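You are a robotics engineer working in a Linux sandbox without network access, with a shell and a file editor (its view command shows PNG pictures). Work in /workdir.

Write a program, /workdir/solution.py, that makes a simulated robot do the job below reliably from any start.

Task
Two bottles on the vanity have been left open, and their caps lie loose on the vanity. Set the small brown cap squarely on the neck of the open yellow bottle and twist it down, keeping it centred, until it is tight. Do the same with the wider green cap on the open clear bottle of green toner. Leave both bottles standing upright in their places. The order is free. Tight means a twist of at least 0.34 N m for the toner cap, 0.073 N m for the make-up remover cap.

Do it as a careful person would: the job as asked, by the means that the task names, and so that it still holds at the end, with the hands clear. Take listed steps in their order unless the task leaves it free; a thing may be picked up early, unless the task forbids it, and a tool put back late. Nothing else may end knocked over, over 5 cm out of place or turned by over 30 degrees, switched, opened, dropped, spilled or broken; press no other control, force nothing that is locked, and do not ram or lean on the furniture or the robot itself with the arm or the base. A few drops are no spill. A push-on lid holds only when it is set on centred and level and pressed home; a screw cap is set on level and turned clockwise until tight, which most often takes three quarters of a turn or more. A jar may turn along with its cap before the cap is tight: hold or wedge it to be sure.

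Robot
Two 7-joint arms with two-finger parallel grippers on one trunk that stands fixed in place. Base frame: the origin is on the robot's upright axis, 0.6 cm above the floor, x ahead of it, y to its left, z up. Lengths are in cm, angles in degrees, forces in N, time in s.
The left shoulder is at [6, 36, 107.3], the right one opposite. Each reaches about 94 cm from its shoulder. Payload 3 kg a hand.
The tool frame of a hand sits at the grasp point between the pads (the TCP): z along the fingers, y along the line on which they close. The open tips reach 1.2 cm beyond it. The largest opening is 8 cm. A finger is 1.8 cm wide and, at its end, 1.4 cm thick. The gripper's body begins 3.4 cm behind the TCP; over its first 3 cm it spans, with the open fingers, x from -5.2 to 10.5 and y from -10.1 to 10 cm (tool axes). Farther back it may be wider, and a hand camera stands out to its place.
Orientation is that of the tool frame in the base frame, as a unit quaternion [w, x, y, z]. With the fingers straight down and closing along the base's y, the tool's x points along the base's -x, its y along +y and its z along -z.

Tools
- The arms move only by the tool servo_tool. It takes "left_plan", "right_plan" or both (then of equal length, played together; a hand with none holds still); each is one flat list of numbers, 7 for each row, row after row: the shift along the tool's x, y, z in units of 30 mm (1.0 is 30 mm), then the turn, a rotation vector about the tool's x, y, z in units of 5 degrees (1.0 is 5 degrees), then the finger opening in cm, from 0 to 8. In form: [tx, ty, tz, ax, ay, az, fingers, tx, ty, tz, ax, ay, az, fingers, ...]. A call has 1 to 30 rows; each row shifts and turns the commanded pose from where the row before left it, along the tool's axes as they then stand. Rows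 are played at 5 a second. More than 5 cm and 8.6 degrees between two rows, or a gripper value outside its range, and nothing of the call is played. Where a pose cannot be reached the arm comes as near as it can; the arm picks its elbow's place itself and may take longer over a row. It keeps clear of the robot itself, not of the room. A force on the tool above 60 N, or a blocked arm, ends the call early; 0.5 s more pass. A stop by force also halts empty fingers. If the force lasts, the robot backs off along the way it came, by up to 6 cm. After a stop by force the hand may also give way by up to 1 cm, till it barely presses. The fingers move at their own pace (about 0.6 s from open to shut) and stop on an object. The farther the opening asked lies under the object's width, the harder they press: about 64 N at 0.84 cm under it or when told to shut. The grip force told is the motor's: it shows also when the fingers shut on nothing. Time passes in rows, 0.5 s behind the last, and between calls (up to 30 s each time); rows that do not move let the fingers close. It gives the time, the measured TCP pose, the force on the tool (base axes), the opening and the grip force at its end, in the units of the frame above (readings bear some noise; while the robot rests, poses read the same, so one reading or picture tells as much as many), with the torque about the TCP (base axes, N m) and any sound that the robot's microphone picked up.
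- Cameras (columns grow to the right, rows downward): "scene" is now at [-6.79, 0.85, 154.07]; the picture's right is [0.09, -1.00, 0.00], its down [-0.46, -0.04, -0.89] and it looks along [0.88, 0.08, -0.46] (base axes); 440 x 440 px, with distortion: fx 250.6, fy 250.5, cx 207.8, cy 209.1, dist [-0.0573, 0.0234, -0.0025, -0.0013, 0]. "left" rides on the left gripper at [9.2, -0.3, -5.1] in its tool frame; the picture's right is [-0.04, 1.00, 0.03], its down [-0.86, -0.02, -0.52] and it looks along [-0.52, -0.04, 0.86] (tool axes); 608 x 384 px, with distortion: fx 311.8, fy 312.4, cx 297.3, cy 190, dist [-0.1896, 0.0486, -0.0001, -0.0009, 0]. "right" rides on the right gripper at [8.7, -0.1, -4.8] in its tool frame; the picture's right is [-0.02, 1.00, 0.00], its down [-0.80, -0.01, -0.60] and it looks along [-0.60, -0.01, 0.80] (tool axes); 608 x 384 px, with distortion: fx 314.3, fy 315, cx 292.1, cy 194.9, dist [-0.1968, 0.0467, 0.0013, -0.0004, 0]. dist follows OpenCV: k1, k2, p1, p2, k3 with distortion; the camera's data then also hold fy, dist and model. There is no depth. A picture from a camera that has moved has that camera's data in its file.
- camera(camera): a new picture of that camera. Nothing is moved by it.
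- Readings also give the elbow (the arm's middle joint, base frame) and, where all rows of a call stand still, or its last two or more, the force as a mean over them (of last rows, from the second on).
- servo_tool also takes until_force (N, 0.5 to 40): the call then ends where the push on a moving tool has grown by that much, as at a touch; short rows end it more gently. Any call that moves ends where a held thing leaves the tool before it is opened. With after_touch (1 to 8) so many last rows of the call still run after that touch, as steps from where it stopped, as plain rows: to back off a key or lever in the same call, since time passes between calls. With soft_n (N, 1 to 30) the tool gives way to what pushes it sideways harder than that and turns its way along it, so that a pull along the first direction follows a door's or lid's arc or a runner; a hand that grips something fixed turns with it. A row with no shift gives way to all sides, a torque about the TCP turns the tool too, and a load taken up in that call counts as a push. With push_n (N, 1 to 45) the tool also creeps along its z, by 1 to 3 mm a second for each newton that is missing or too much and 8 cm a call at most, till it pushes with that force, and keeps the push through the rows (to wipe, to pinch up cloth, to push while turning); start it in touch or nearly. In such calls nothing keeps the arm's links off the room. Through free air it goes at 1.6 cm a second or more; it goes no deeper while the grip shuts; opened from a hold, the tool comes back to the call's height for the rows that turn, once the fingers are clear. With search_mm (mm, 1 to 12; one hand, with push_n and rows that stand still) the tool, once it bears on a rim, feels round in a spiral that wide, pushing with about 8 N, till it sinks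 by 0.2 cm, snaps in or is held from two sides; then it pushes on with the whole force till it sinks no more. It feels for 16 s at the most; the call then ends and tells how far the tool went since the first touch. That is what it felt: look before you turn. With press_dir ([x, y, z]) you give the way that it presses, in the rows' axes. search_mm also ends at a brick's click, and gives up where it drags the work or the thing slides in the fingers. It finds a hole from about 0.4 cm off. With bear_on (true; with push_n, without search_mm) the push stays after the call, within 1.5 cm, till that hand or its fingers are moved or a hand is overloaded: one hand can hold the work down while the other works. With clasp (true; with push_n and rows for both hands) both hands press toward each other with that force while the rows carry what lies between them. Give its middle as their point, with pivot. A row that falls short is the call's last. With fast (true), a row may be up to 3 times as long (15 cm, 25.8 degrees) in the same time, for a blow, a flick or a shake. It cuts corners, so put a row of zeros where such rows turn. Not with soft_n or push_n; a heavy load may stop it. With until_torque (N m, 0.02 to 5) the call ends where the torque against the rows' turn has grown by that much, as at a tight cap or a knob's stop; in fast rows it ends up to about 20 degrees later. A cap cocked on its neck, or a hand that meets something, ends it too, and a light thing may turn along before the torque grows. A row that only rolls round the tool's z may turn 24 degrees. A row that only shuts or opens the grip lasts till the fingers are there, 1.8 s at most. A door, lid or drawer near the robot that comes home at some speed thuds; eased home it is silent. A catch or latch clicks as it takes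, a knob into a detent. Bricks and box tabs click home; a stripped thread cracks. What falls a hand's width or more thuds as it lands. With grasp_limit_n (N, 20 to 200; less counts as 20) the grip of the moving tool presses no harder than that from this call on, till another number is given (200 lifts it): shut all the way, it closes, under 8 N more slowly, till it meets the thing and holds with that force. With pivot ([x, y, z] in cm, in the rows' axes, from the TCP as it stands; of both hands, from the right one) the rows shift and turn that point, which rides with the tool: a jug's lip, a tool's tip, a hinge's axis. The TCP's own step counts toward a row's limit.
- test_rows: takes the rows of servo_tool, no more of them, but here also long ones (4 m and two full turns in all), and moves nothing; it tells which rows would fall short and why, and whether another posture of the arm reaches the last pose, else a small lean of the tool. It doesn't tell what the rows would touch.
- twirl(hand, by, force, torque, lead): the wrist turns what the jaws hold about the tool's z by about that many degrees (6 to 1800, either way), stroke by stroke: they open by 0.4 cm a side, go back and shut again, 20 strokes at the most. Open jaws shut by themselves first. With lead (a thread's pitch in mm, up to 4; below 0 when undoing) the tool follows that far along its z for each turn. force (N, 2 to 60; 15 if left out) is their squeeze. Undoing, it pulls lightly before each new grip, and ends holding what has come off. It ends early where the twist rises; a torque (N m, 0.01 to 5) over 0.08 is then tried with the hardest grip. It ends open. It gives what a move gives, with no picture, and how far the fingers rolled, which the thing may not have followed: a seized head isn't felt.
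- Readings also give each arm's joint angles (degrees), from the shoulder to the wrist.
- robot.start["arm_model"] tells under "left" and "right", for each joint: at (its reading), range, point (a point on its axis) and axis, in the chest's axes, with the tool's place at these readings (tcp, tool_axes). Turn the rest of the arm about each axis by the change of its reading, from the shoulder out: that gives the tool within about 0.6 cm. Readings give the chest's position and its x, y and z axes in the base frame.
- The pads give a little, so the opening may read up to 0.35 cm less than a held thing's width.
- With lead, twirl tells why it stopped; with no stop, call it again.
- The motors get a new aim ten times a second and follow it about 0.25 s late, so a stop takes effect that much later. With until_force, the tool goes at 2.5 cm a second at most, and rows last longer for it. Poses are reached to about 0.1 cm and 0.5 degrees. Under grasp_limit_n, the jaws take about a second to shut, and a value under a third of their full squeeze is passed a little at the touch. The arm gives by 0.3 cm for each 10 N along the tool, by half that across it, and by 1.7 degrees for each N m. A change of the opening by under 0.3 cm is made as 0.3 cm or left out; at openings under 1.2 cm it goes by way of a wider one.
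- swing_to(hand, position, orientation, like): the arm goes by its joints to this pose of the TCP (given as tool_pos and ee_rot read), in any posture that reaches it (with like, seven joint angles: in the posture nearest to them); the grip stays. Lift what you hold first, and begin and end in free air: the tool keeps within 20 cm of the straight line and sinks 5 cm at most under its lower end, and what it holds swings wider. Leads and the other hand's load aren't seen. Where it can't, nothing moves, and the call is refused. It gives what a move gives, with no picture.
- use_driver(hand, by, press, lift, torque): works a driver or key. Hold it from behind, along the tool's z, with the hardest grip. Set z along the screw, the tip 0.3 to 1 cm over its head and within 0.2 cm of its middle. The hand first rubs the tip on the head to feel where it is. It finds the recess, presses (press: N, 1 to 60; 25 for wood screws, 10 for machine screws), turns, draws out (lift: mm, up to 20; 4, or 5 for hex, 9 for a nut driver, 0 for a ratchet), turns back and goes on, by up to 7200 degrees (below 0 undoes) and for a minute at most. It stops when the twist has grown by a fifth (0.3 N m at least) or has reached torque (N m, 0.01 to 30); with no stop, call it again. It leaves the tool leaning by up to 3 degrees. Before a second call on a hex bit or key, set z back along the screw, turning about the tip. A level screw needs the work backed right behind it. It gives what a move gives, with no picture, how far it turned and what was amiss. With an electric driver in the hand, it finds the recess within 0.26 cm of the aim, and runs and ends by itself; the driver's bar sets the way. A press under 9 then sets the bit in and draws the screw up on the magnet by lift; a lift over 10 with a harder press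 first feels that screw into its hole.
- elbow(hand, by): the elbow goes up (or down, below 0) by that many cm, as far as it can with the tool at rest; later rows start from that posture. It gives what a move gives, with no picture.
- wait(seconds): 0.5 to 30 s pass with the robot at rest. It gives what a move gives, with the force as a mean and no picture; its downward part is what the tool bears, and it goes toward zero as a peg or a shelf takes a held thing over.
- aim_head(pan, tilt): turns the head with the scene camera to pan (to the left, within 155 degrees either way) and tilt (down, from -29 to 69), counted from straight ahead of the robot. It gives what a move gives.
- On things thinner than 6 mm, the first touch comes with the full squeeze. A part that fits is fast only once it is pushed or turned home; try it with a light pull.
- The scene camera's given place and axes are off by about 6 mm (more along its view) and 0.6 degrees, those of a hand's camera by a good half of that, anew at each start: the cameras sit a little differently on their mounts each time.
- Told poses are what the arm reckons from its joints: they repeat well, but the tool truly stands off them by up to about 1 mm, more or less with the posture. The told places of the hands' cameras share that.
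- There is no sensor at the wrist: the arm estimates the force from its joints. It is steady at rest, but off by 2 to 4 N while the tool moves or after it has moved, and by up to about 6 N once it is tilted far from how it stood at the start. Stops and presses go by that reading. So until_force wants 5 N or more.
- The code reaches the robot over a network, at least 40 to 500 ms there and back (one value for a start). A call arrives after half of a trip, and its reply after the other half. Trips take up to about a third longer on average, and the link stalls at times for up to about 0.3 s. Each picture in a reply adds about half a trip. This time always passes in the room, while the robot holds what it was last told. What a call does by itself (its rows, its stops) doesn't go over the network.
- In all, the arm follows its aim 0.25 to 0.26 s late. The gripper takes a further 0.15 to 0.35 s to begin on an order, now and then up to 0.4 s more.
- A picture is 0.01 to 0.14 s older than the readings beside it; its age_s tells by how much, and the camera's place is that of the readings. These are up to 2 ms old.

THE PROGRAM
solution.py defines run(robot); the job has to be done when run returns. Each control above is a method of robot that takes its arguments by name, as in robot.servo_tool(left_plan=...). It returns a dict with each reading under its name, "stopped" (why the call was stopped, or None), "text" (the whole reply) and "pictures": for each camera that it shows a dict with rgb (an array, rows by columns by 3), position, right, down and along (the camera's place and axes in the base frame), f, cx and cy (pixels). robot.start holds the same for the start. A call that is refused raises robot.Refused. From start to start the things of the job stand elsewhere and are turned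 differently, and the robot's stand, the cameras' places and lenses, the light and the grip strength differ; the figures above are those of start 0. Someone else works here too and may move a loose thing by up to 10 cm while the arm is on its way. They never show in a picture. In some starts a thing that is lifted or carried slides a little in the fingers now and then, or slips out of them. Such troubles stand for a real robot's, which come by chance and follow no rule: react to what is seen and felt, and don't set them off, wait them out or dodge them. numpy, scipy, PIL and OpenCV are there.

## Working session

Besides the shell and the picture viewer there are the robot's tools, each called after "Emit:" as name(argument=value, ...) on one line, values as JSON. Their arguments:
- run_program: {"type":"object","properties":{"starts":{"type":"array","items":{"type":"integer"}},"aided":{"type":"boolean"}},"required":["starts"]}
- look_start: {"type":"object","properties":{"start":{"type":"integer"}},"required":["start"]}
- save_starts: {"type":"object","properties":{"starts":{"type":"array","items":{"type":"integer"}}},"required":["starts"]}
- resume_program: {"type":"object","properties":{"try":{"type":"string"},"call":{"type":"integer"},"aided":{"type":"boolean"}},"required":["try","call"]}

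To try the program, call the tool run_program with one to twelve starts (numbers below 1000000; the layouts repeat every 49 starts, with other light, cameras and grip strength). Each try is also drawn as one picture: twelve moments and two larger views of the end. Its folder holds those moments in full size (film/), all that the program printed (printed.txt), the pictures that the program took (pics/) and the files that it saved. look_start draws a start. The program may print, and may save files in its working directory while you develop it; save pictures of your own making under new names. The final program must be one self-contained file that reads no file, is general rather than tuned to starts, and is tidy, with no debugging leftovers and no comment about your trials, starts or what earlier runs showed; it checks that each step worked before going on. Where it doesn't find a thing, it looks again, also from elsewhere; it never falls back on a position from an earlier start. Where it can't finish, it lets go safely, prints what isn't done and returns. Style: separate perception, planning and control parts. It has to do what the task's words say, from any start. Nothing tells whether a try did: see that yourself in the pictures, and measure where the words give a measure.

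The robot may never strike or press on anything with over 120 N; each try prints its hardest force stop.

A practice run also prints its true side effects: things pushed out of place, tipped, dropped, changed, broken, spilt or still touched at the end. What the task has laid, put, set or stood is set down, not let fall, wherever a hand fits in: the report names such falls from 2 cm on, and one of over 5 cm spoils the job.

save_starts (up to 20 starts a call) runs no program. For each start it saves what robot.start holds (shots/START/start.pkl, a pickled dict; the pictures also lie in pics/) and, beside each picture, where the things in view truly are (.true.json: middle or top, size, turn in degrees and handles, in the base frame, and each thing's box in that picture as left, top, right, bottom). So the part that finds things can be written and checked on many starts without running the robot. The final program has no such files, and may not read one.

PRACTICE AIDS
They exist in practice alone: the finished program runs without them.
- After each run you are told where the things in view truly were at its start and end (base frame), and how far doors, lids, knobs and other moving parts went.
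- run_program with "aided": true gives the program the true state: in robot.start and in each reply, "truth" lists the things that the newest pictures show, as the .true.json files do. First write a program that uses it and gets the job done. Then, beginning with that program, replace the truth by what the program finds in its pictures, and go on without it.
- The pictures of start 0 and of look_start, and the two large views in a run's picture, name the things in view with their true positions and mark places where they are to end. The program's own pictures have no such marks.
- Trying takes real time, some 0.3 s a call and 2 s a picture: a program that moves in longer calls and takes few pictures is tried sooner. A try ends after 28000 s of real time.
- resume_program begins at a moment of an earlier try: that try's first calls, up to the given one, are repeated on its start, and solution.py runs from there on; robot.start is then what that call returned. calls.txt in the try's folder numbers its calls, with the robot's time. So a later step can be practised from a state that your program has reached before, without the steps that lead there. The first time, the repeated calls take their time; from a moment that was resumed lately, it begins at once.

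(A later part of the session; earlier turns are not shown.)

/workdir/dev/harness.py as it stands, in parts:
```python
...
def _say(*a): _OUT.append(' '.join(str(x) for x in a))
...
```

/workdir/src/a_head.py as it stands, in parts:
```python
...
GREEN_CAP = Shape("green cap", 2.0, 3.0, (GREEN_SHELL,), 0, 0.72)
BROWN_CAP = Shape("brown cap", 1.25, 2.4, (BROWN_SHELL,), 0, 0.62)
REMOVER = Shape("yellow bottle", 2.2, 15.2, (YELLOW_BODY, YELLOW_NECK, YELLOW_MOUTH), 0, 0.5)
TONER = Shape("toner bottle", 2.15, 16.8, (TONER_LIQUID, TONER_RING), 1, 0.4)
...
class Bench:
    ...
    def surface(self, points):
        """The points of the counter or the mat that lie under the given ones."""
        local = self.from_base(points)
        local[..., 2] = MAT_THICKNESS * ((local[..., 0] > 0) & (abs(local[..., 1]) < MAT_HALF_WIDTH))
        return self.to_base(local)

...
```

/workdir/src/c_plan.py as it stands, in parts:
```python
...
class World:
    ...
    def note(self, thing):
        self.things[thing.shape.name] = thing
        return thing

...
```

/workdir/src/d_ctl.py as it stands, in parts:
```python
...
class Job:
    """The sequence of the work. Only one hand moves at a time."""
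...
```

```bash
cd /workdir && sed -n 330,700p src/d_ctl.py; cat dev/build.sh; cat dev/harness.py; cat dev/x_a.py
```

```text
        self.bring(task, spot)
        self.take_bottle(task)
        mouth = self.measure_mouth(task)
        self.pick_cap(task.cap)
        self.seat_cap(task, mouth)
        self.tighten(task, mouth)

    def measure_mouth(self, task):
        """The middle of the held bottle's mouth, from three sides."""
        bottle, views = self.locate(task.bottle), []
        mouth = self.vision.top(bottle)
        self.right.opening = cap_opening(task.cap)
        self.right.travel(Pose(mouth + 7.0 * UP, attitude(25)), self.world.height(OVER_BOTTLES))
        views.append(self.right.look())
        for heading, above in ((85, 5.5), (TWIST_HEADING, 4.5)):
            self.right.go(Pose(mouth + above * UP, attitude(heading)))
            views.append(self.right.look())
        bottle = self.vision.measure(bottle, views, (0.3, 0.3, 0.15), lean=1.0)
        if not bottle or bottle.tilt > 3:
            self.release_bottle()
            raise Trouble(f"the {task.bottle.name} is not seen upright in the left hand")
        return self.vision.top(bottle)

    def cap_grip(self, cap, dips):
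        return self.world.cap_grip(cap, self.world.obstacles(cap.shape, self.left.pose), dips)

    def pick_cap(self, shape, dips=(90,)):
        """Comes down on a cap, measuring it on the way, and grips it."""
        cap = self.locate(shape)
        grip = self.cap_grip(cap, dips)
        if not grip:
            raise Trouble(f"there is no clear way to the {shape.name}")
        self.right.opening = cap_opening(shape)
        self.right.travel(grip.shifted(16 * UP), self.world.height(OVER_BOTTLES))
        self.world.forget(shape)
        for above in (7.0, 2.5):
            seen = self.vision.measure(cap, [self.right.look()], (0.2, 0.2, 0.05), learn=False)
            if not seen:
                raise Trouble(f"the {shape.name} is no longer where it was seen")
            cap, grip = seen, grip.shifted(seen.foot - cap.foot)
            self.right.go(grip.shifted(above * UP), step=1.5)
        if self.right.move(grip, step=0.4, until_force=8) and self.right.pose.position[2] > grip.position[2] + 0.3:
            raise Trouble(f"the fingers met something beside the {shape.name}")
        self.right.settle(grip)
        self.right.close(CAP_SQUEEZE)
        self.cap_origin = cap, grip
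        if not self.right.holds(shape):
            raise Trouble(f"the {shape.name} is not between the fingers")

    def shift_cap(self, cap, task, spot):
        """Stands a cap where it leaves room for the bottle at the spot and can be fetched from above."""
        dips = (90, 75)
        if not self.cap_grip(cap, dips):
            self.return_home(task)
            self.clear_hands()
        balls = self.world.obstacles(cap.shape, self.left.pose)
        placed, release = self.world.cap_place(cap, task, spot, balls)
        self.pick_cap(cap.shape, dips)
        lift = self.world.hop(cap.shape, self.right.pose, release, balls)
        self.right.go(self.right.pose.shifted(lift * UP), step=0.8)
        self.right.go(release.shifted(lift * UP), step=1.0)
        self.lower_cap(placed, release)

    def lower_cap(self, cap, release):
        if self.right.pose.position[2] > release.position[2] + 3.0:
            self.right.go(release.shifted(2.8 * UP), step=1.5)
        self.right.touch_down(self.right.pose.position[2] - release.position[2])
        self.right.open(cap_opening(cap.shape))
        self.right.go(release.shifted(7.0 * UP), step=1.0)
        seen = self.vision.measure(cap, [self.right.look()], (0.3, 0.3, 0.05), learn=False)
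        if not seen:
            raise Trouble(f"the {cap.shape.name} is not seen where it was put down")
        self.world.note(seen)

    def put_cap_down(self, task):
        """Empties the right hand after a setback."""
        self.right.pause()
        if self.right.holds(task.cap):
            cap, grip = self.cap_origin
            self.right.travel(grip.shifted(OVER_CAPS * UP), self.world.height(OVER_BOTTLES - 2))
            self.lower_cap(cap, grip)
        elif self.right.opening == 0:
            self.right.open(cap_opening(task.cap))

    def rim_offset(self, shape):
        """From the TCP to the middle of the held cap's rim, as the hand's camera sees it."""
        view, pose = self.right.look(), self.right.pose
        if not self.right.holds(shape):
            raise Trouble(f"the {shape.name} has slipped out")
        cap = self.vision.held_cap(Thing(shape, pose.position - GRIP_HEIGHT * UP), view)
        if not cap:
            raise Trouble(f"the {shape.name} cannot be made out between the fingers")
        return pose.axes @ ((cap.foot - pose.position) @ pose.axes * [1, 0, 1])

    def seat_cap(self, task, mouth):
        """Brings the gripped cap over the neck, lowers it and checks that it has sunk onto the thread."""
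        over = Pose(mouth, attitude(TWIST_HEADING))
        self.right.travel(over.shifted((GRIP_HEIGHT + 2.8) * UP), self.world.height(OVER_BOTTLES - 3.5))
        offset = self.rim_offset(task.cap)
        self.right.settle(over.shifted(0.5 * UP - offset))
        self.right.touch_down(0.5 + task.seat)
        self.right.press(6)
        if mouth[2] - (self.right.pose.position + offset)[2] < task.seat - 0.5:
            self.right.press(8, search_mm=4)
        rim = self.rim_offset(task.cap) + self.right.pose.position
        if mouth[2] - rim[2] < task.seat - 0.5 or flat_distance(rim, mouth) > 0.7:
            raise Trouble(f"the {task.cap.name} did not sink over the neck")
        self.right.open(cap_opening(task.cap))

    def tug(self, task):
        """Tries with a light pull whether the cap has caught its thread."""
        grip = self.right.pose
        self.right.close(CAP_SQUEEZE)
        if not self.right.holds(task.cap):
            raise Trouble(f"the {task.cap.name} is not on the neck")
        self.right.move(grip.shifted(1.5 * UP), step=0.1, until_force=6)
        if self.right.pose.position[2] > grip.position[2] + 1.0:
            raise Trouble(f"the {task.cap.name} has not caught its thread")
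        self.right.go(grip, step=0.2)
        self.world.note(replace(self.locate(task.bottle), shape=task.capped))

    def tighten(self, task, mouth):
        """Twists the seated cap stroke by stroke, each from over the neck's middle, till it is tight."""
        turned, caught, stopped = 0.0, False, False
        while not (caught and stopped):
            if turned > MOST_TURN:
                raise DeadEnd(f"the {task.cap.name} turns without getting tight")
            self.right.settle(twist_grip(task, mouth, turned), within=0.08)
            if not caught and (stopped or turned > CATCH_TURN):
                self.tug(task)
                caught = True
            rolled, stopped = self.right.twirl(STROKE, task.torque)
            turned += rolled
        self.tight.add(task.bottle.name)

    def rest_right_hand(self):
        rest = self.world.pose(*RIGHT_REST)
        if np.linalg.norm(self.right.pose.position - rest.position) > 1.0:
            self.right.travel(rest, self.world.height(OVER_BOTTLES))


def run(robot):
    Job(robot).run()
#!/bin/bash
cd /workdir
cat src/a_head.py src/b_see.py src/c_plan.py src/d_ctl.py > solution.py
if [ "$1" != final ]; then cat dev/harness.py $1 >> solution.py; fi
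python3 -m pyflakes solution.py 2>/dev/null; python3 -c "import solution" && wc -l solution.py


# ---------------- development harness
import pickle as _pk, sys as _sys, time as _time, traceback as _tb
np.set_printoptions(suppress=True, precision=2, linewidth=200)
_TN={'toner bottle':'toner bottle','yellow bottle':'make-up remover bottle','green cap':'toner cap','brown cap':'make-up remover cap'}
_T={}; _LOG=[]; _OUT=[]
def _say(*a): _OUT.append(' '.join(str(x) for x in a))
def _where():
    n=[f.name for f in _tb.extract_stack() if f.name in Job.__dict__ and f.name not in('run','attempt')]
    return '/'.join(n[-2:])
def _foot(name):
    t=_T.get(_TN[name])
    return None if t is None else np.array([*t['centre'][:2],t['centre'][2]])
class _Proxy:
    def __init__(s,r): s._r=r; s.start=r.start; s.Refused=r.Refused; s.n=0
    def __getattr__(s,k):
        f=getattr(s._r,k)
        def call(**kw):
            r=f(**kw); s.n+=1
            _LOG.append((k,kw,{a:({c:{x:y for x,y in p.items() if x!='rgb'} for c,p in b.items()} if a=='pictures' else b) for a,b in r.items()}))
            if k=='camera':
                for t in r.get('truth') or []:
                    if t['name'] in _TN.values():
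                        o=_T.get(t['name']); _T[t['name']]=t
                        if o is None or np.linalg.norm(np.subtract(o['centre'],t['centre']))>.15 or abs(o['tilt']-t['tilt'])>1 or abs(o['yaw']-t['yaw'])>3: _say('     TRUE',t['name'],t['centre'],t['yaw'],t['tilt'])
            elif k!='wait':
                h=kw.get('hand') or ('left' if 'left_plan' in kw else 'right')
                o={a:b for a,b in kw.items() if a in('until_force','push_n','search_mm','grasp_limit_n','by')}
                ex={a:b for a,b in r.items() if b and not a.startswith(('left','right','chest','head','stop')) and a not in('text','t','truth','pictures','stopped')}
                _say(s.n,r['t'],_where(),h[0].upper(),np.array(r[h+'_tool_pos']),'F',np.array(r[h+'_wrist_force']),'g',r[h+'_finger_gap'],o or '',ex or '',('STOP '+r['stopped'].split(': ')[-1][:60]) if r['stopped'] else '')
            return r
        return call
def _spy():
    fit=Vision._fit
    def f(self,things,views,*a,**k):
        out,sup=fit(self,things,views,*a,**k); self._sup=sup; return out,sup
    Vision._fit=f
    def wrap(name):
        g=getattr(Vision,name)
        def w(self,*a,**k):
            r=g(self,*a,**k)
            for t in (r if isinstance(r,list) else [r]):
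                if isinstance(t,Thing):
                    c=_foot(t.shape.name); hh=[x for x in SHAPES if x.name==t.shape.name][0].height
                    _say('     SEE',name,t.shape.name,t.foot,'tilt %.1f'%t.tilt,'err',None if c is None else t.point(hh/2)-c,'sup',self._sup[0] if name=='measure' else '')
                else: _say('     SEE',name,t,getattr(getattr(a[0],'shape',a[0]),'name',''),getattr(self,'_sup','') if t is None else '')
            return r
        setattr(Vision,name,w)
    for n in('find','measure','calibrate','find_bench'): wrap(n)
    rd=Vision.held_cap
    def held_cap(self,cap,view):
        r=rd(self,cap,view); c=_foot(cap.shape.name); _say('     RIM',r and round((cap.foot-r.foot)[2],2),'true offset',None if c is None else c-cap.point(cap.shape.height/2),'seen',r and r.foot-cap.foot); return r
    Vision.held_cap=held_cap
_spy()
_print=print
def print(*a): _say('  PRINT',*a); _print(*a)
_run=run
def run(robot):
    import os; _say('FS',os.getcwd(),os.path.exists('/workdir/runs/014_start0/log.pkl')); fs=_OUT[-1]
    _T.clear(); _LOG.clear(); _OUT.clear()
    _LOG.append(('start',{},{a:({c:{x:y for x,y in p.items() if x!='rgb'} for c,p in b.items()} if a=='pictures' else b) for a,b in robot.start.items()}))
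    _say(fs)
    try: _run(_Proxy(robot))
    finally:
        if not getattr(robot,'is_replay',False) is True:
            _pk.dump(_LOG,open('log.pkl','wb')); open('trace.txt','w').write('\n'.join(_OUT)+'\n')

# ---------------- experiment: dragging, cocked caps, fresh grip before the first stroke
_run2=run
def run(robot):
    import os
    global LIFT, CLIMB
    n=int(os.getcwd().split('start')[-1])
    if n in (1,2,4,5):
        dz,climb,edge={1:(-0.05,0,True),2:(0.08,0,True),4:(-0.05,.03,True),5:(0.1,0,False)}[n]
        route=World.route
        def r(self,bottle,goal):
            out=[]; d=0; P=route(self,bottle,goal)
            z=max(self.bench.surface(p)[2] for p in P) if edge else self.bench.surface(P[0])[2]
            for a,b in zip(P[:1]+P,P):
                d+=flat_distance(a,b); out.append(at_height(b,z+dz+climb*d))
            return out
        World.route=r
        World.parking_spot=lambda self,task:self.bench.to_base([STRIP,-21,0])
        carry=Job.carry
        def c(self,task,goal):
            World.route=route if abs(self.world.bench.from_base(goal)[1]-self.world.bench.from_base(self.left.pose.position)[1])>15 else r
            carry(self,task,goal); self.right.look()
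        Job.carry=c
        Job.close_bottle=lambda self,task:self.bring(task,self.world.bench.to_base([STRIP,11,0]))
    if n in (6,7,8,9):
        tilt={6:4,7:7,8:10,9:14}[n]
        def seat(self,task,mouth):
            over=Pose(mouth,attitude(TWIST_HEADING,90-tilt))
            self.right.travel(over.shifted((GRIP_HEIGHT+2.8)*UP),self.world.height(OVER_BOTTLES-3.5))
            self.right.settle(over.shifted(0.7*UP-(GRIP_HEIGHT-.5*task.seat)*over.axes[:,2]+.5*task.seat*UP))
            self.right.touch_down(0.7+task.seat); self.right.press(6); self.right.look(); _say('   MOUTH',mouth,'depth',mouth[2]-self.right.pose.position[2]+GRIP_HEIGHT)
            if mouth[2]-self.right.pose.position[2]+GRIP_HEIGHT<task.seat-.5: self.right.press(8,search_mm=4); self.right.look()
        Job.seat_cap=seat
        tw=Hand.twirl
        def t(self,*a):
            r=tw(self,*a); self.look(); return r
        Hand.twirl=t
    if n in (10,11):
        sc=Job.seat_cap
        def seat(self,task,mouth):
            sc(self,task,mouth); self.right.open(cap_opening(task.cap)); self.right.look()
        Job.seat_cap=seat
    _run2(robot)
```

```bash
cd /workdir && cat > dev/x_b.py <<'EOF'

# ---------------- experiment: the belief about a thing is off, as if it had been moved
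_run2=run
def run(robot):
    import os
    n=int(os.getcwd().split('start')[-1])
    def shove(job,shape,d):
        t=job.world.things[shape.name]
        f=job.world.bench.surface(t.foot+np.array([*d,0.0])@job.world.bench.axes)
        job.world.note(replace(t,foot=f)); _say('   SHOVE',shape.name,d)
    after={1:[(REMOVER,(-3,5))],2:[(TONER,(-4,-7))],3:[(REMOVER,(1.0,1.2)),(TONER,(-1.2,1.0))],
           4:[(GREEN_CAP,(3,-5)),(BROWN_CAP,(-4,-6))],5:[(GREEN_CAP,(1.0,1.0)),(BROWN_CAP,(-.8,.8))],
           7:[(TONER,(2,-3)),(REMOVER,(0,-8))],8:[(REMOVER,(0,-2.5)),(TONER,(-2.5,0))],9:[(GREEN_CAP,(.5,-.3)),(BROWN_CAP,(.3,.4))]}[n]
    sv=Job.survey
    def survey(self):
        sv(self)
        for s,d in after: shove(self,s,d)
    Job.survey=survey
    _run2(robot)
EOF
dev/build.sh dev/x_b.py
```

```text
1339 solution.py
```

Emit:
run_program(starts=[1,2,3,4,5,7,8,9], aided=true)

```text
start 1: the program ran to its end; ended at 641 s after 329 calls; force stops 0; side effects: none; picture: runs/018_start1/film.png
truly, at the start (base frame, cm): make-up remover bottle middle [76.3, 15.0, 93.1], turned -35.0 degrees; toner bottle middle [65.9, 14.4, 93.9], turned 7.0 degrees; make-up remover cap middle [62.1, -6.6, 86.7], turned -90.0 degrees; toner cap middle [56.6, 4.1, 86.8], turned -86.0 degrees; eye pencil middle [68.9, -1.8, 85.9], turned -8.0 degrees; tweezers arm middle [66.7, 2.7, 86.0], turned to -0.0 degrees (shut 0.0, open 5.0); tweezers middle [66.5, 3.1, 86.0], turned -154.0 degrees; tweezers arm middle [67.7, 6.1, 86.0], turned to -0.0 degrees (shut 0.0, open 5.0); tweezers middle [67.5, 6.5, 86.0], turned -156.0 degrees; lipstick cap middle [90.7, -5.4, 117.8], turned -120.0 degrees; emery board middle [89.4, 9.5, 115.2], turned 91.0 degrees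; mascara middle [91.3, -7.5, 118.6], turned -90.0 degrees; lipstick cap middle [91.2, -3.4, 117.8], turned -120.0 degrees; lipstick cap middle [90.9, -1.2, 117.8], turned -120.0 degrees; lipstick middle [90.9, -1.2, 116.1], turned -120.0 degrees
truly, at the end (base frame, cm): make-up remover bottle middle [76.2, 15.1, 93.1], turned -34.0 degrees; toner bottle middle [66.0, 14.4, 93.9], turned 8.0 degrees; toner cap middle [66.0, 14.4, 101.2], turned 32.0 degrees; make-up remover cap middle [76.2, 15.1, 100.6], turned 35.0 degrees; emery board middle [89.4, 9.5, 115.2], turned 91.0 degrees; tweezers middle [67.5, 6.5, 86.0], turned -156.0 degrees; tweezers arm middle [67.7, 6.1, 86.0], turned to -0.0 degrees (shut 0.0, open 5.0); tail comb middle [74.3, -9.3, 85.7], turned 179.0 degrees; mascara middle [91.3, -7.5, 118.6], turned -90.0 degrees
truly, parts that move: tweezers arm turns from 0 (shut) to 5 (open) degrees: -0 at the start, -0 to -0 on the way, -0 at the end; tweezers arm turns from 0 (shut) to 5 (open) degrees: -0 at the start, -0 to -0 on the way, -0 at the end; tweezers arm turns from 0 (shut) to 5 (open) degrees: -0 at the start, -0 to -0 on the way, -0 at the end; blush compact lid turns from 0 (shut) to 125 (open) degrees: -0 at the start, -0 to -0 on the way, -0 at the end; organiser small upper drawer slides from 0 (shut) to 105 (open) mm: 0 at the start, 0 to 0 on the way, 0 at the end; blush compact lid turns from 0 (shut) to 125 (open) degrees: -0 at the start, -0 to -0 on the way, -0 at the end; blush compact lid turns from 0 (shut) to 125 (open) degrees: -0 at the start, -0 to -0 on the way, -0 at the end; organiser wide upper drawer slides from 0 (shut) to 105 (open) mm: 0 at the start, 0 to 0 on the way, 0 at the end
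Both caps are tight and both bottles are back.

start 2: the program ran to its end; ended at 568 s after 322 calls; force stops 0; side effects: none; picture: runs/018_start2/film.png
truly, at the start (base frame, cm): make-up remover bottle middle [85.0, 5.4, 93.3], turned 167.0 degrees; toner bottle middle [73.5, 6.4, 94.1], turned 80.0 degrees; make-up remover cap middle [64.0, -14.1, 86.9], turned -91.0 degrees; toner cap middle [58.1, -5.0, 86.9], turned -86.0 degrees; eye pencil middle [70.9, -9.2, 86.1], turned -9.0 degrees; tweezers arm middle [68.8, -4.9, 86.1], turned to -0.0 degrees (shut 0.0, open 5.0); tweezers middle [68.6, -4.5, 86.1], turned -155.0 degrees; lipstick cap middle [92.8, -13.3, 118.2], turned -121.0 degrees; mascara middle [93.3, -15.4, 119.0], turned -91.0 degrees; tweezers arm middle [69.8, -1.7, 86.1], turned to -0.0 degrees (shut 0.0, open 5.0); tweezers middle [69.6, -1.2, 86.1], turned -157.0 degrees; lipstick cap middle [93.3, -11.2, 118.2], turned -121.0 degrees; lipstick cap middle [93.0, -9.0, 118.2], turned -121.0 degrees; emery board middle [91.6, 1.6, 115.5], turned 91.0 degrees; powder brush middle [77.4, -12.2, 87.1], turned 5.0 degrees; tail comb middle [76.2, -16.4, 85.9], turned 178.0 degrees
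truly, at the end (base frame, cm): make-up remover bottle middle [85.0, 5.4, 93.3], turned 172.0 degrees; toner bottle middle [73.6, 5.8, 94.1], turned 70.0 degrees; toner cap middle [73.6, 5.8, 101.3], turned 41.0 degrees; tail comb middle [76.2, -16.4, 85.9], turned 178.0 degrees; mascara middle [93.3, -15.4, 119.0], turned -91.0 degrees; make-up remover cap middle [85.0, 5.4, 100.7], turned 57.0 degrees
truly, parts that move: tweezers arm turns from 0 (shut) to 5 (open) degrees: -0 at the start, -0 to -0 on the way, -0 at the end; tweezers arm turns from 0 (shut) to 5 (open) degrees: -0 at the start, -0 to -0 on the way, -0 at the end; blush compact lid turns from 0 (shut) to 125 (open) degrees: -0 at the start, -0 to -0 on the way, -0 at the end; organiser small upper drawer slides from 0 (shut) to 105 (open) mm: 0.1 at the start, 0.1 to 0.1 on the way, 0.1 at the end; blush compact lid turns from 0 (shut) to 125 (open) degrees: -0 at the start, -0 to -0 on the way, -0 at the end; blush compact lid turns from 0 (shut) to 125 (open) degrees: -0 at the start, -0 to -0 on the way, -0 at the end; tweezers arm turns from 0 (shut) to 5 (open) degrees: -0 at the start, -0 to -0 on the way, -0 at the end; organiser wide upper drawer slides from 0 (shut) to 105 (open) mm: 0.2 at the start, 0.2 to 0.2 on the way, 0.2 at the end
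Both caps are tight and both bottles are back.

start 3: the program ran to its end; ended at 619 s after 316 calls; force stops 0; side effects: none; picture: runs/018_start3/film.png
truly, at the start (base frame, cm): make-up remover bottle middle [84.9, 11.8, 92.9], turned -136.0 degrees; toner bottle middle [74.2, 13.6, 93.7], turned -16.0 degrees; mascara middle [93.2, -8.5, 119.5], turned -89.0 degrees; lipstick cap middle [92.6, -6.3, 118.7], turned -120.0 degrees; lipstick middle [92.6, -6.3, 117.0], turned -120.0 degrees; lipstick cap middle [93.1, -4.1, 118.7], turned -120.0 degrees; lipstick middle [93.1, -4.1, 117.0], turned -120.0 degrees; lipstick cap middle [92.9, -1.8, 118.7], turned -120.0 degrees; lipstick middle [92.9, -1.8, 117.0], turned -120.0 degrees; lip gloss middle [95.6, -7.8, 109.4], turned 0.0 degrees; lash serum bottle middle [96.7, -6.4, 119.4], turned -120.0 degrees; false lashes box middle [92.8, -4.2, 104.7], turned -90.0 degrees; mascara middle [95.6, -5.6, 109.4], turned 0.0 degrees; eye cream tube middle [93.0, 2.2, 118.4], turned -102.0 degrees; lash serum cap middle [96.7, -6.4, 125.7], turned -120.0 degrees; lip gloss middle [95.5, -3.3, 109.4], turned 0.0 degrees
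truly, at the end (base frame, cm): make-up remover bottle middle [85.0, 12.0, 92.9], turned -136.0 degrees; toner bottle middle [74.3, 13.5, 93.7], turned -20.0 degrees; toner cap middle [74.3, 13.5, 100.9], turned 92.0 degrees; make-up remover cap middle [85.0, 12.0, 100.3], turned 37.0 degrees; emery board middle [91.1, 8.9, 116.0], turned 92.0 degrees; tail comb middle [76.5, -10.0, 85.4], turned 179.0 degrees; mascara middle [93.2, -8.5, 119.5], turned -89.0 degrees
truly, parts that move: tweezers arm turns from 0 (shut) to 5 (open) degrees: -0 at the start, -0 to -0 on the way, -0 at the end; tweezers arm turns from 0 (shut) to 5 (open) degrees: -0 at the start, -0 to -0 on the way, -0 at the end; tweezers arm turns from 0 (shut) to 5 (open) degrees: -0 at the start, -0 to -0 on the way, -0 at the end; blush compact lid turns from 0 (shut) to 125 (open) degrees: -0 at the start, -0 to -0 on the way, -0 at the end; organiser small upper drawer slides from 0 (shut) to 109 (open) mm: 0.5 at the start, 0.5 to 0.5 on the way, 0.5 at the end; organiser wide upper drawer slides from 0 (shut) to 109 (open) mm: 0.5 at the start, 0.5 to 0.5 on the way, 0.5 at the end; eyeshadow quad lid turns from 0 (shut) to 125 (open) degrees: -0 at the start, -0 to -0 on the way, -0 at the end; blush compact lid turns from 0 (shut) to 125 (open) degrees: -0 at the start, -0 to -0 on the way, -0 at the end
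Both caps are tight and both bottles are back.

start 4: the program ran to its end; ended at 675 s after 398 calls; force stops 1, the hardest at 69 N; side effects: none; picture: runs/018_start4/film.png
truly, at the start (base frame, cm): make-up remover bottle middle [82.1, 8.2, 93.9], turned 172.0 degrees; toner bottle middle [74.3, 10.9, 94.7], turned 123.0 degrees; make-up remover cap middle [69.1, -9.0, 87.5], turned -88.0 degrees; toner cap middle [62.5, 1.8, 87.5], turned -90.0 degrees
truly, at the end (base frame, cm): make-up remover bottle middle [82.1, 8.2, 93.9], turned 171.0 degrees; toner bottle middle [74.1, 11.1, 94.7], turned 124.0 degrees; toner cap middle [74.1, 11.1, 101.9], turned -13.0 degrees; make-up remover cap middle [82.1, 8.2, 101.3], turned 65.0 degrees; tail comb middle [81.2, -11.1, 86.5], turned -179.0 degrees
truly, parts that move: tweezers arm turns from 0 (shut) to 5 (open) degrees: -0 at the start, -0 to -0 on the way, -0 at the end; tweezers arm turns from 0 (shut) to 5 (open) degrees: -0 at the start, -0 to -0 on the way, -0 at the end; tweezers arm turns from 0 (shut) to 5 (open) degrees: -0 at the start, -0 to -0 on the way, -0 at the end; organiser small upper drawer slides from 0 (shut) to 105 (open) mm: 0 at the start, 0 to 0 on the way, 0 at the end; blush compact lid turns from 0 (shut) to 125 (open) degrees: -0 at the start, -0 to -0 on the way, -0 at the end; blush compact lid turns from 0 (shut) to 125 (open) degrees: -0 at the start, -0 to -0 on the way, -0 at the end; organiser wide upper drawer slides from 0 (shut) to 105 (open) mm: 0 at the start, 0 to 0 on the way, 0 at the end; right sink stopper slides from 0 (shut) to 14 (open) mm: 14 at the start, 14 to 14 on the way, 14 at the end
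close bottle: the green cap is no longer where it was seen
park: the right hand did not arrive (stopped in row 6 (right hand): the force on the tool passed its limit at 69 N (the readings are from after the stop); the commanded pose is now the measured one)
close bottle: the brown cap is no longer where it was seen
Both caps are tight and both bottles are back.

start 5: the program ran to its end; ended at 599 s after 310 calls; force stops 0; side effects: none; picture: runs/018_start5/film.png
truly, at the start (base frame, cm): make-up remover bottle middle [85.0, 3.1, 93.6], turned 43.0 degrees; toner bottle middle [77.6, 6.3, 94.4], turned -114.0 degrees; make-up remover cap middle [67.0, -13.8, 87.2], turned -92.0 degrees; emery board middle [95.1, 1.5, 117.1], turned 89.0 degrees; toner cap middle [61.6, -2.9, 87.2], turned -93.0 degrees; tweezers middle [72.6, -1.1, 86.4], turned -158.0 degrees; tweezers arm middle [72.8, -1.5, 86.4], turned to -0.0 degrees (shut 0.0, open 5.0); blush compact lid middle [96.9, -0.2, 106.9], turned to -0.0 degrees (shut 0.0, open 125.0); tweezers middle [71.5, -4.3, 86.4], turned -156.0 degrees; eye pencil middle [73.8, -8.9, 86.4], turned -10.0 degrees; blush compact middle [96.9, -0.2, 106.1], turned -96.0 degrees; mascara middle [99.6, 2.4, 110.4], turned -2.0 degrees; tweezers arm middle [71.7, -4.7, 86.4], turned to -0.0 degrees (shut 0.0, open 5.0); blush compact lid middle [96.9, -0.2, 105.3], turned to -0.0 degrees (shut 0.0, open 125.0); blush compact middle [96.9, -0.2, 104.5], turned -92.0 degrees; lip gloss middle [97.3, -2.8, 119.9], turned -92.0 degrees
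truly, at the end (base frame, cm): make-up remover bottle middle [85.0, 3.1, 93.6], turned 42.0 degrees; toner bottle middle [77.5, 6.5, 94.4], turned -114.0 degrees; toner cap middle [77.5, 6.5, 101.6], turned 53.0 degrees; tail comb middle [79.1, -16.2, 86.2], turned 177.0 degrees
truly, parts that move: tweezers arm turns from 0 (shut) to 5 (open) degrees: -0 at the start, -0 to -0 on the way, -0 at the end; blush compact lid turns from 0 (shut) to 125 (open) degrees: -0 at the start, -0 to -0 on the way, -0 at the end; tweezers arm turns from 0 (shut) to 5 (open) degrees: -0 at the start, -0 to -0 on the way, -0 at the end; blush compact lid turns from 0 (shut) to 125 (open) degrees: -0 at the start, -0 to -0 on the way, -0 at the end; blush compact lid turns from 0 (shut) to 125 (open) degrees: -0 at the start, -0 to -0 on the way, -0 at the end; organiser small upper drawer slides from 0 (shut) to 110 (open) mm: 0 at the start, 0 to 0 on the way, 0 at the end; tweezers arm turns from 0 (shut) to 5 (open) degrees: -0 at the start, -0 to -0 on the way, -0 at the end; organiser wide upper drawer slides from 0 (shut) to 110 (open) mm: 0 at the start, 0 to 0 on the way, 0 at the end
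Both caps are tight and both bottles are back.

start 7: the program ran to its end; ended at 674 s after 332 calls; force stops 0; side effects: none; picture: runs/018_start7/film.png
truly, at the start (base frame, cm): make-up remover bottle middle [79.7, 7.3, 94.5], turned -5.0 degrees; toner bottle middle [71.8, 11.2, 95.3], turned -53.0 degrees; mascara middle [90.4, -11.7, 119.7], turned -92.0 degrees; lipstick cap middle [89.9, -9.5, 118.9], turned -122.0 degrees; lipstick middle [89.9, -9.5, 117.2], turned -122.0 degrees; lipstick cap middle [90.5, -7.5, 118.9], turned -122.0 degrees; lipstick middle [90.5, -7.5, 117.2], turned -122.0 degrees; emery board middle [88.9, 5.2, 116.2], turned 89.0 degrees; lipstick cap middle [90.2, -5.4, 118.9], turned -122.0 degrees; lipstick middle [90.2, -5.4, 117.2], turned -122.0 degrees; make-up remover cap middle [60.6, -9.9, 88.1], turned -92.0 degrees; lip mask box middle [94.2, -11.8, 117.6], turned -92.0 degrees; lash serum bottle middle [93.9, -9.9, 119.7], turned -122.0 degrees; lash serum cap middle [93.9, -9.9, 126.0], turned -122.0 degrees; lip gloss middle [92.7, -10.9, 110.0], turned -2.0 degrees; mascara middle [92.8, -8.8, 109.9], turned -2.0 degrees
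truly, at the end (base frame, cm): make-up remover bottle middle [79.8, 7.3, 94.5], turned -8.0 degrees; toner bottle middle [72.4, 11.0, 95.3], turned -39.0 degrees; toner cap middle [72.4, 11.0, 102.6], turned 66.0 degrees; make-up remover cap middle [79.8, 7.3, 102.0], turned 55.0 degrees; tail comb middle [72.4, -13.0, 87.1], turned 177.0 degrees; eye pencil middle [67.0, -5.2, 87.4], turned -10.0 degrees; emery board middle [88.9, 5.2, 116.2], turned 89.0 degrees; tweezers middle [65.7, 3.2, 87.4], turned -158.0 degrees
truly, parts that move: tweezers arm turns from 0 (shut) to 5 (open) degrees: -0 at the start, -0 to -0 on the way, -0 at the end; tweezers arm turns from 0 (shut) to 5 (open) degrees: -0 at the start, -0 to -0 on the way, -0 at the end; blush compact lid turns from 0 (shut) to 125 (open) degrees: -0 at the start, -0 to -0 on the way, -0 at the end; blush compact lid turns from 0 (shut) to 125 (open) degrees: -0 at the start, -0 to -0 on the way, -0 at the end; blush compact lid turns from 0 (shut) to 125 (open) degrees: -0 at the start, -0 to -0 on the way, -0 at the end; organiser wide upper drawer slides from 0 (shut) to 104 (open) mm: 0.7 at the start, 0.7 to 0.7 on the way, 0.7 at the end; powder compact lid turns from 0 (shut) to 125 (open) degrees: -0 at the start, -0 to -0 on the way, -0 at the end; tweezers arm turns from 0 (shut) to 5 (open) degrees: -0 at the start, -0 to -0 on the way, -0 at the end
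Both caps are tight and both bottles are back.

start 8: the program ran to its end; ended at 626 s after 316 calls; force stops 0; side effects: none; picture: runs/018_start8/film.png
truly, at the start (base frame, cm): make-up remover bottle middle [78.6, 14.3, 93.1], turned -88.0 degrees; toner bottle middle [68.1, 15.1, 93.9], turned -164.0 degrees; lipstick cap middle [88.9, -4.1, 118.6], turned -118.0 degrees; mascara middle [89.6, -6.2, 119.4], turned -88.0 degrees; lipstick middle [88.9, -4.1, 116.9], turned -118.0 degrees; lipstick cap middle [89.3, -1.9, 118.6], turned -118.0 degrees; lipstick middle [89.3, -1.9, 116.9], turned -118.0 degrees; lipstick cap middle [89.0, 0.3, 118.6], turned -118.0 degrees; lipstick middle [89.0, 0.3, 116.9], turned -118.0 degrees; eye cream tube middle [88.8, 4.3, 118.0], turned -100.0 degrees; lash serum bottle middle [93.0, -4.0, 119.3], turned -118.0 degrees; lip gloss middle [92.0, -5.4, 109.4], turned 2.0 degrees; false lashes box middle [89.1, -1.9, 104.8], turned -88.0 degrees; mascara middle [91.9, -3.2, 109.4], turned 2.0 degrees; lash serum cap middle [93.0, -4.0, 125.6], turned -118.0 degrees; make-up remover cap middle [60.4, -6.5, 86.7], turned -88.0 degrees
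truly, at the end (base frame, cm): make-up remover bottle middle [78.8, 14.3, 93.1], turned -86.0 degrees; toner bottle middle [68.2, 15.5, 93.9], turned -167.0 degrees; toner cap middle [68.2, 15.5, 101.1], turned 45.0 degrees; make-up remover cap middle [78.8, 14.3, 100.5], turned 48.0 degrees; emery board middle [86.9, 11.0, 115.9], turned 93.0 degrees; mascara middle [91.3, 12.3, 109.4], turned 2.0 degrees; lip gloss middle [92.0, 11.5, 118.7], turned -88.0 degrees; tweezers middle [65.3, 6.7, 85.9], turned -154.0 degrees; blush compact lid middle [88.8, 9.4, 105.9], turned to -0.0 degrees (shut 0.0, open 125.0); tweezers arm middle [65.5, 6.3, 85.9], turned to -0.0 degrees (shut 0.0, open 5.0); lip gloss middle [89.4, 7.0, 118.7], turned -88.0 degrees; blush compact middle [88.8, 9.4, 105.1], turned -92.0 degrees; blush compact lid middle [88.8, 9.4, 104.3], turned to -0.0 degrees (shut 0.0, open 125.0); blush compact middle [88.8, 9.4, 103.6], turned -88.0 degrees; mascara middle [89.6, -6.2, 119.4], turned -88.0 degrees; mascara middle [91.4, 10.0, 109.4], turned 2.0 degrees
truly, parts that move: tweezers arm turns from 0 (shut) to 5 (open) degrees: -0 at the start, -0 to -0 on the way, -0 at the end; tweezers arm turns from 0 (shut) to 5 (open) degrees: -0 at the start, -0 to -0 on the way, -0 at the end; tweezers arm turns from 0 (shut) to 5 (open) degrees: -0 at the start, -0 to -0 on the way, -0 at the end; blush compact lid turns from 0 (shut) to 125 (open) degrees: -0 at the start, -0 to -0 on the way, -0 at the end; organiser small upper drawer slides from 0 (shut) to 108 (open) mm: 0 at the start, 0 to 0 on the way, 0 at the end; blush compact lid turns from 0 (shut) to 125 (open) degrees: -0 at the start, -0 to -0 on the way, -0 at the end; blush compact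 lid turns from 0 (shut) to 125 (open) degrees: -0 at the start, -0 to -0 on the way, -0 at the end; organiser wide upper drawer slides from 0 (shut) to 108 (open) mm: 0 at the start, 0 to 0 on the way, -0 at the end
Both caps are tight and both bottles are back.

start 9: the program ran to its end; ended at 587 s after 279 calls; force stops 0; side effects: none; picture: runs/018_start9/film.png
truly, at the start (base frame, cm): make-up remover bottle middle [83.9, 11.0, 94.3], turned 23.0 degrees; toner bottle middle [71.7, 15.0, 95.1], turned -6.0 degrees; make-up remover cap middle [64.0, -6.6, 87.9], turned -89.0 degrees; toner cap middle [58.1, 2.7, 88.0], turned -88.0 degrees; eye pencil middle [70.5, -1.5, 87.1], turned -7.0 degrees; tweezers arm middle [68.1, 2.7, 87.1], turned to -0.0 degrees (shut 0.0, open 5.0); tweezers middle [67.9, 3.1, 87.1], turned -153.0 degrees; tweezers arm middle [69.0, 6.1, 87.1], turned to -0.0 degrees (shut 0.0, open 5.0); tweezers middle [68.8, 6.5, 87.1], turned -155.0 degrees; eye cream tube middle [93.1, 3.3, 118.6], turned -101.0 degrees; powder brush middle [77.2, -4.3, 88.2], turned 7.0 degrees; emery board middle [91.3, 10.0, 116.3], turned 93.0 degrees; lip gloss middle [93.7, 5.9, 119.1], turned -89.0 degrees
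truly, at the end (base frame, cm): make-up remover bottle middle [83.8, 11.0, 94.3], turned 23.0 degrees; toner bottle middle [71.7, 15.0, 95.1], turned -7.0 degrees; toner cap middle [71.7, 15.0, 102.4], turned 48.0 degrees; make-up remover cap middle [83.8, 11.0, 101.8], turned 37.0 degrees; tweezers middle [68.8, 6.5, 87.1], turned -155.0 degrees; emery board middle [91.3, 10.0, 116.3], turned 93.0 degrees; tweezers arm middle [69.0, 6.1, 87.1], turned to -0.0 degrees (shut 0.0, open 5.0); tail comb middle [76.2, -8.7, 86.9], turned 180.0 degrees
truly, parts that move: tweezers arm turns from 0 (shut) to 5 (open) degrees: -0 at the start, -0 to -0 on the way, -0 at the end; tweezers arm turns from 0 (shut) to 5 (open) degrees: -0 at the start, -0 to -0 on the way, -0 at the end; blush compact lid turns from 0 (shut) to 125 (open) degrees: -0 at the start, -0 to -0 on the way, -0 at the end; tweezers arm turns from 0 (shut) to 5 (open) degrees: -0 at the start, -0 to -0 on the way, -0 at the end; organiser small upper drawer slides from 0 (shut) to 105 (open) mm: 0.3 at the start, 0.3 to 0.3 on the way, 0.3 at the end; blush compact lid turns from 0 (shut) to 125 (open) degrees: -0 at the start, -0 to -0 on the way, -0 at the end; blush compact lid turns from 0 (shut) to 125 (open) degrees: -0 at the start, -0 to -0 on the way, -0 at the end; organiser wide upper drawer slides from 0 (shut) to 105 (open) mm: 0.1 at the start, 0.1 to 0.1 on the way, 0.1 at the end
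Both caps are tight and both bottles are back.
```

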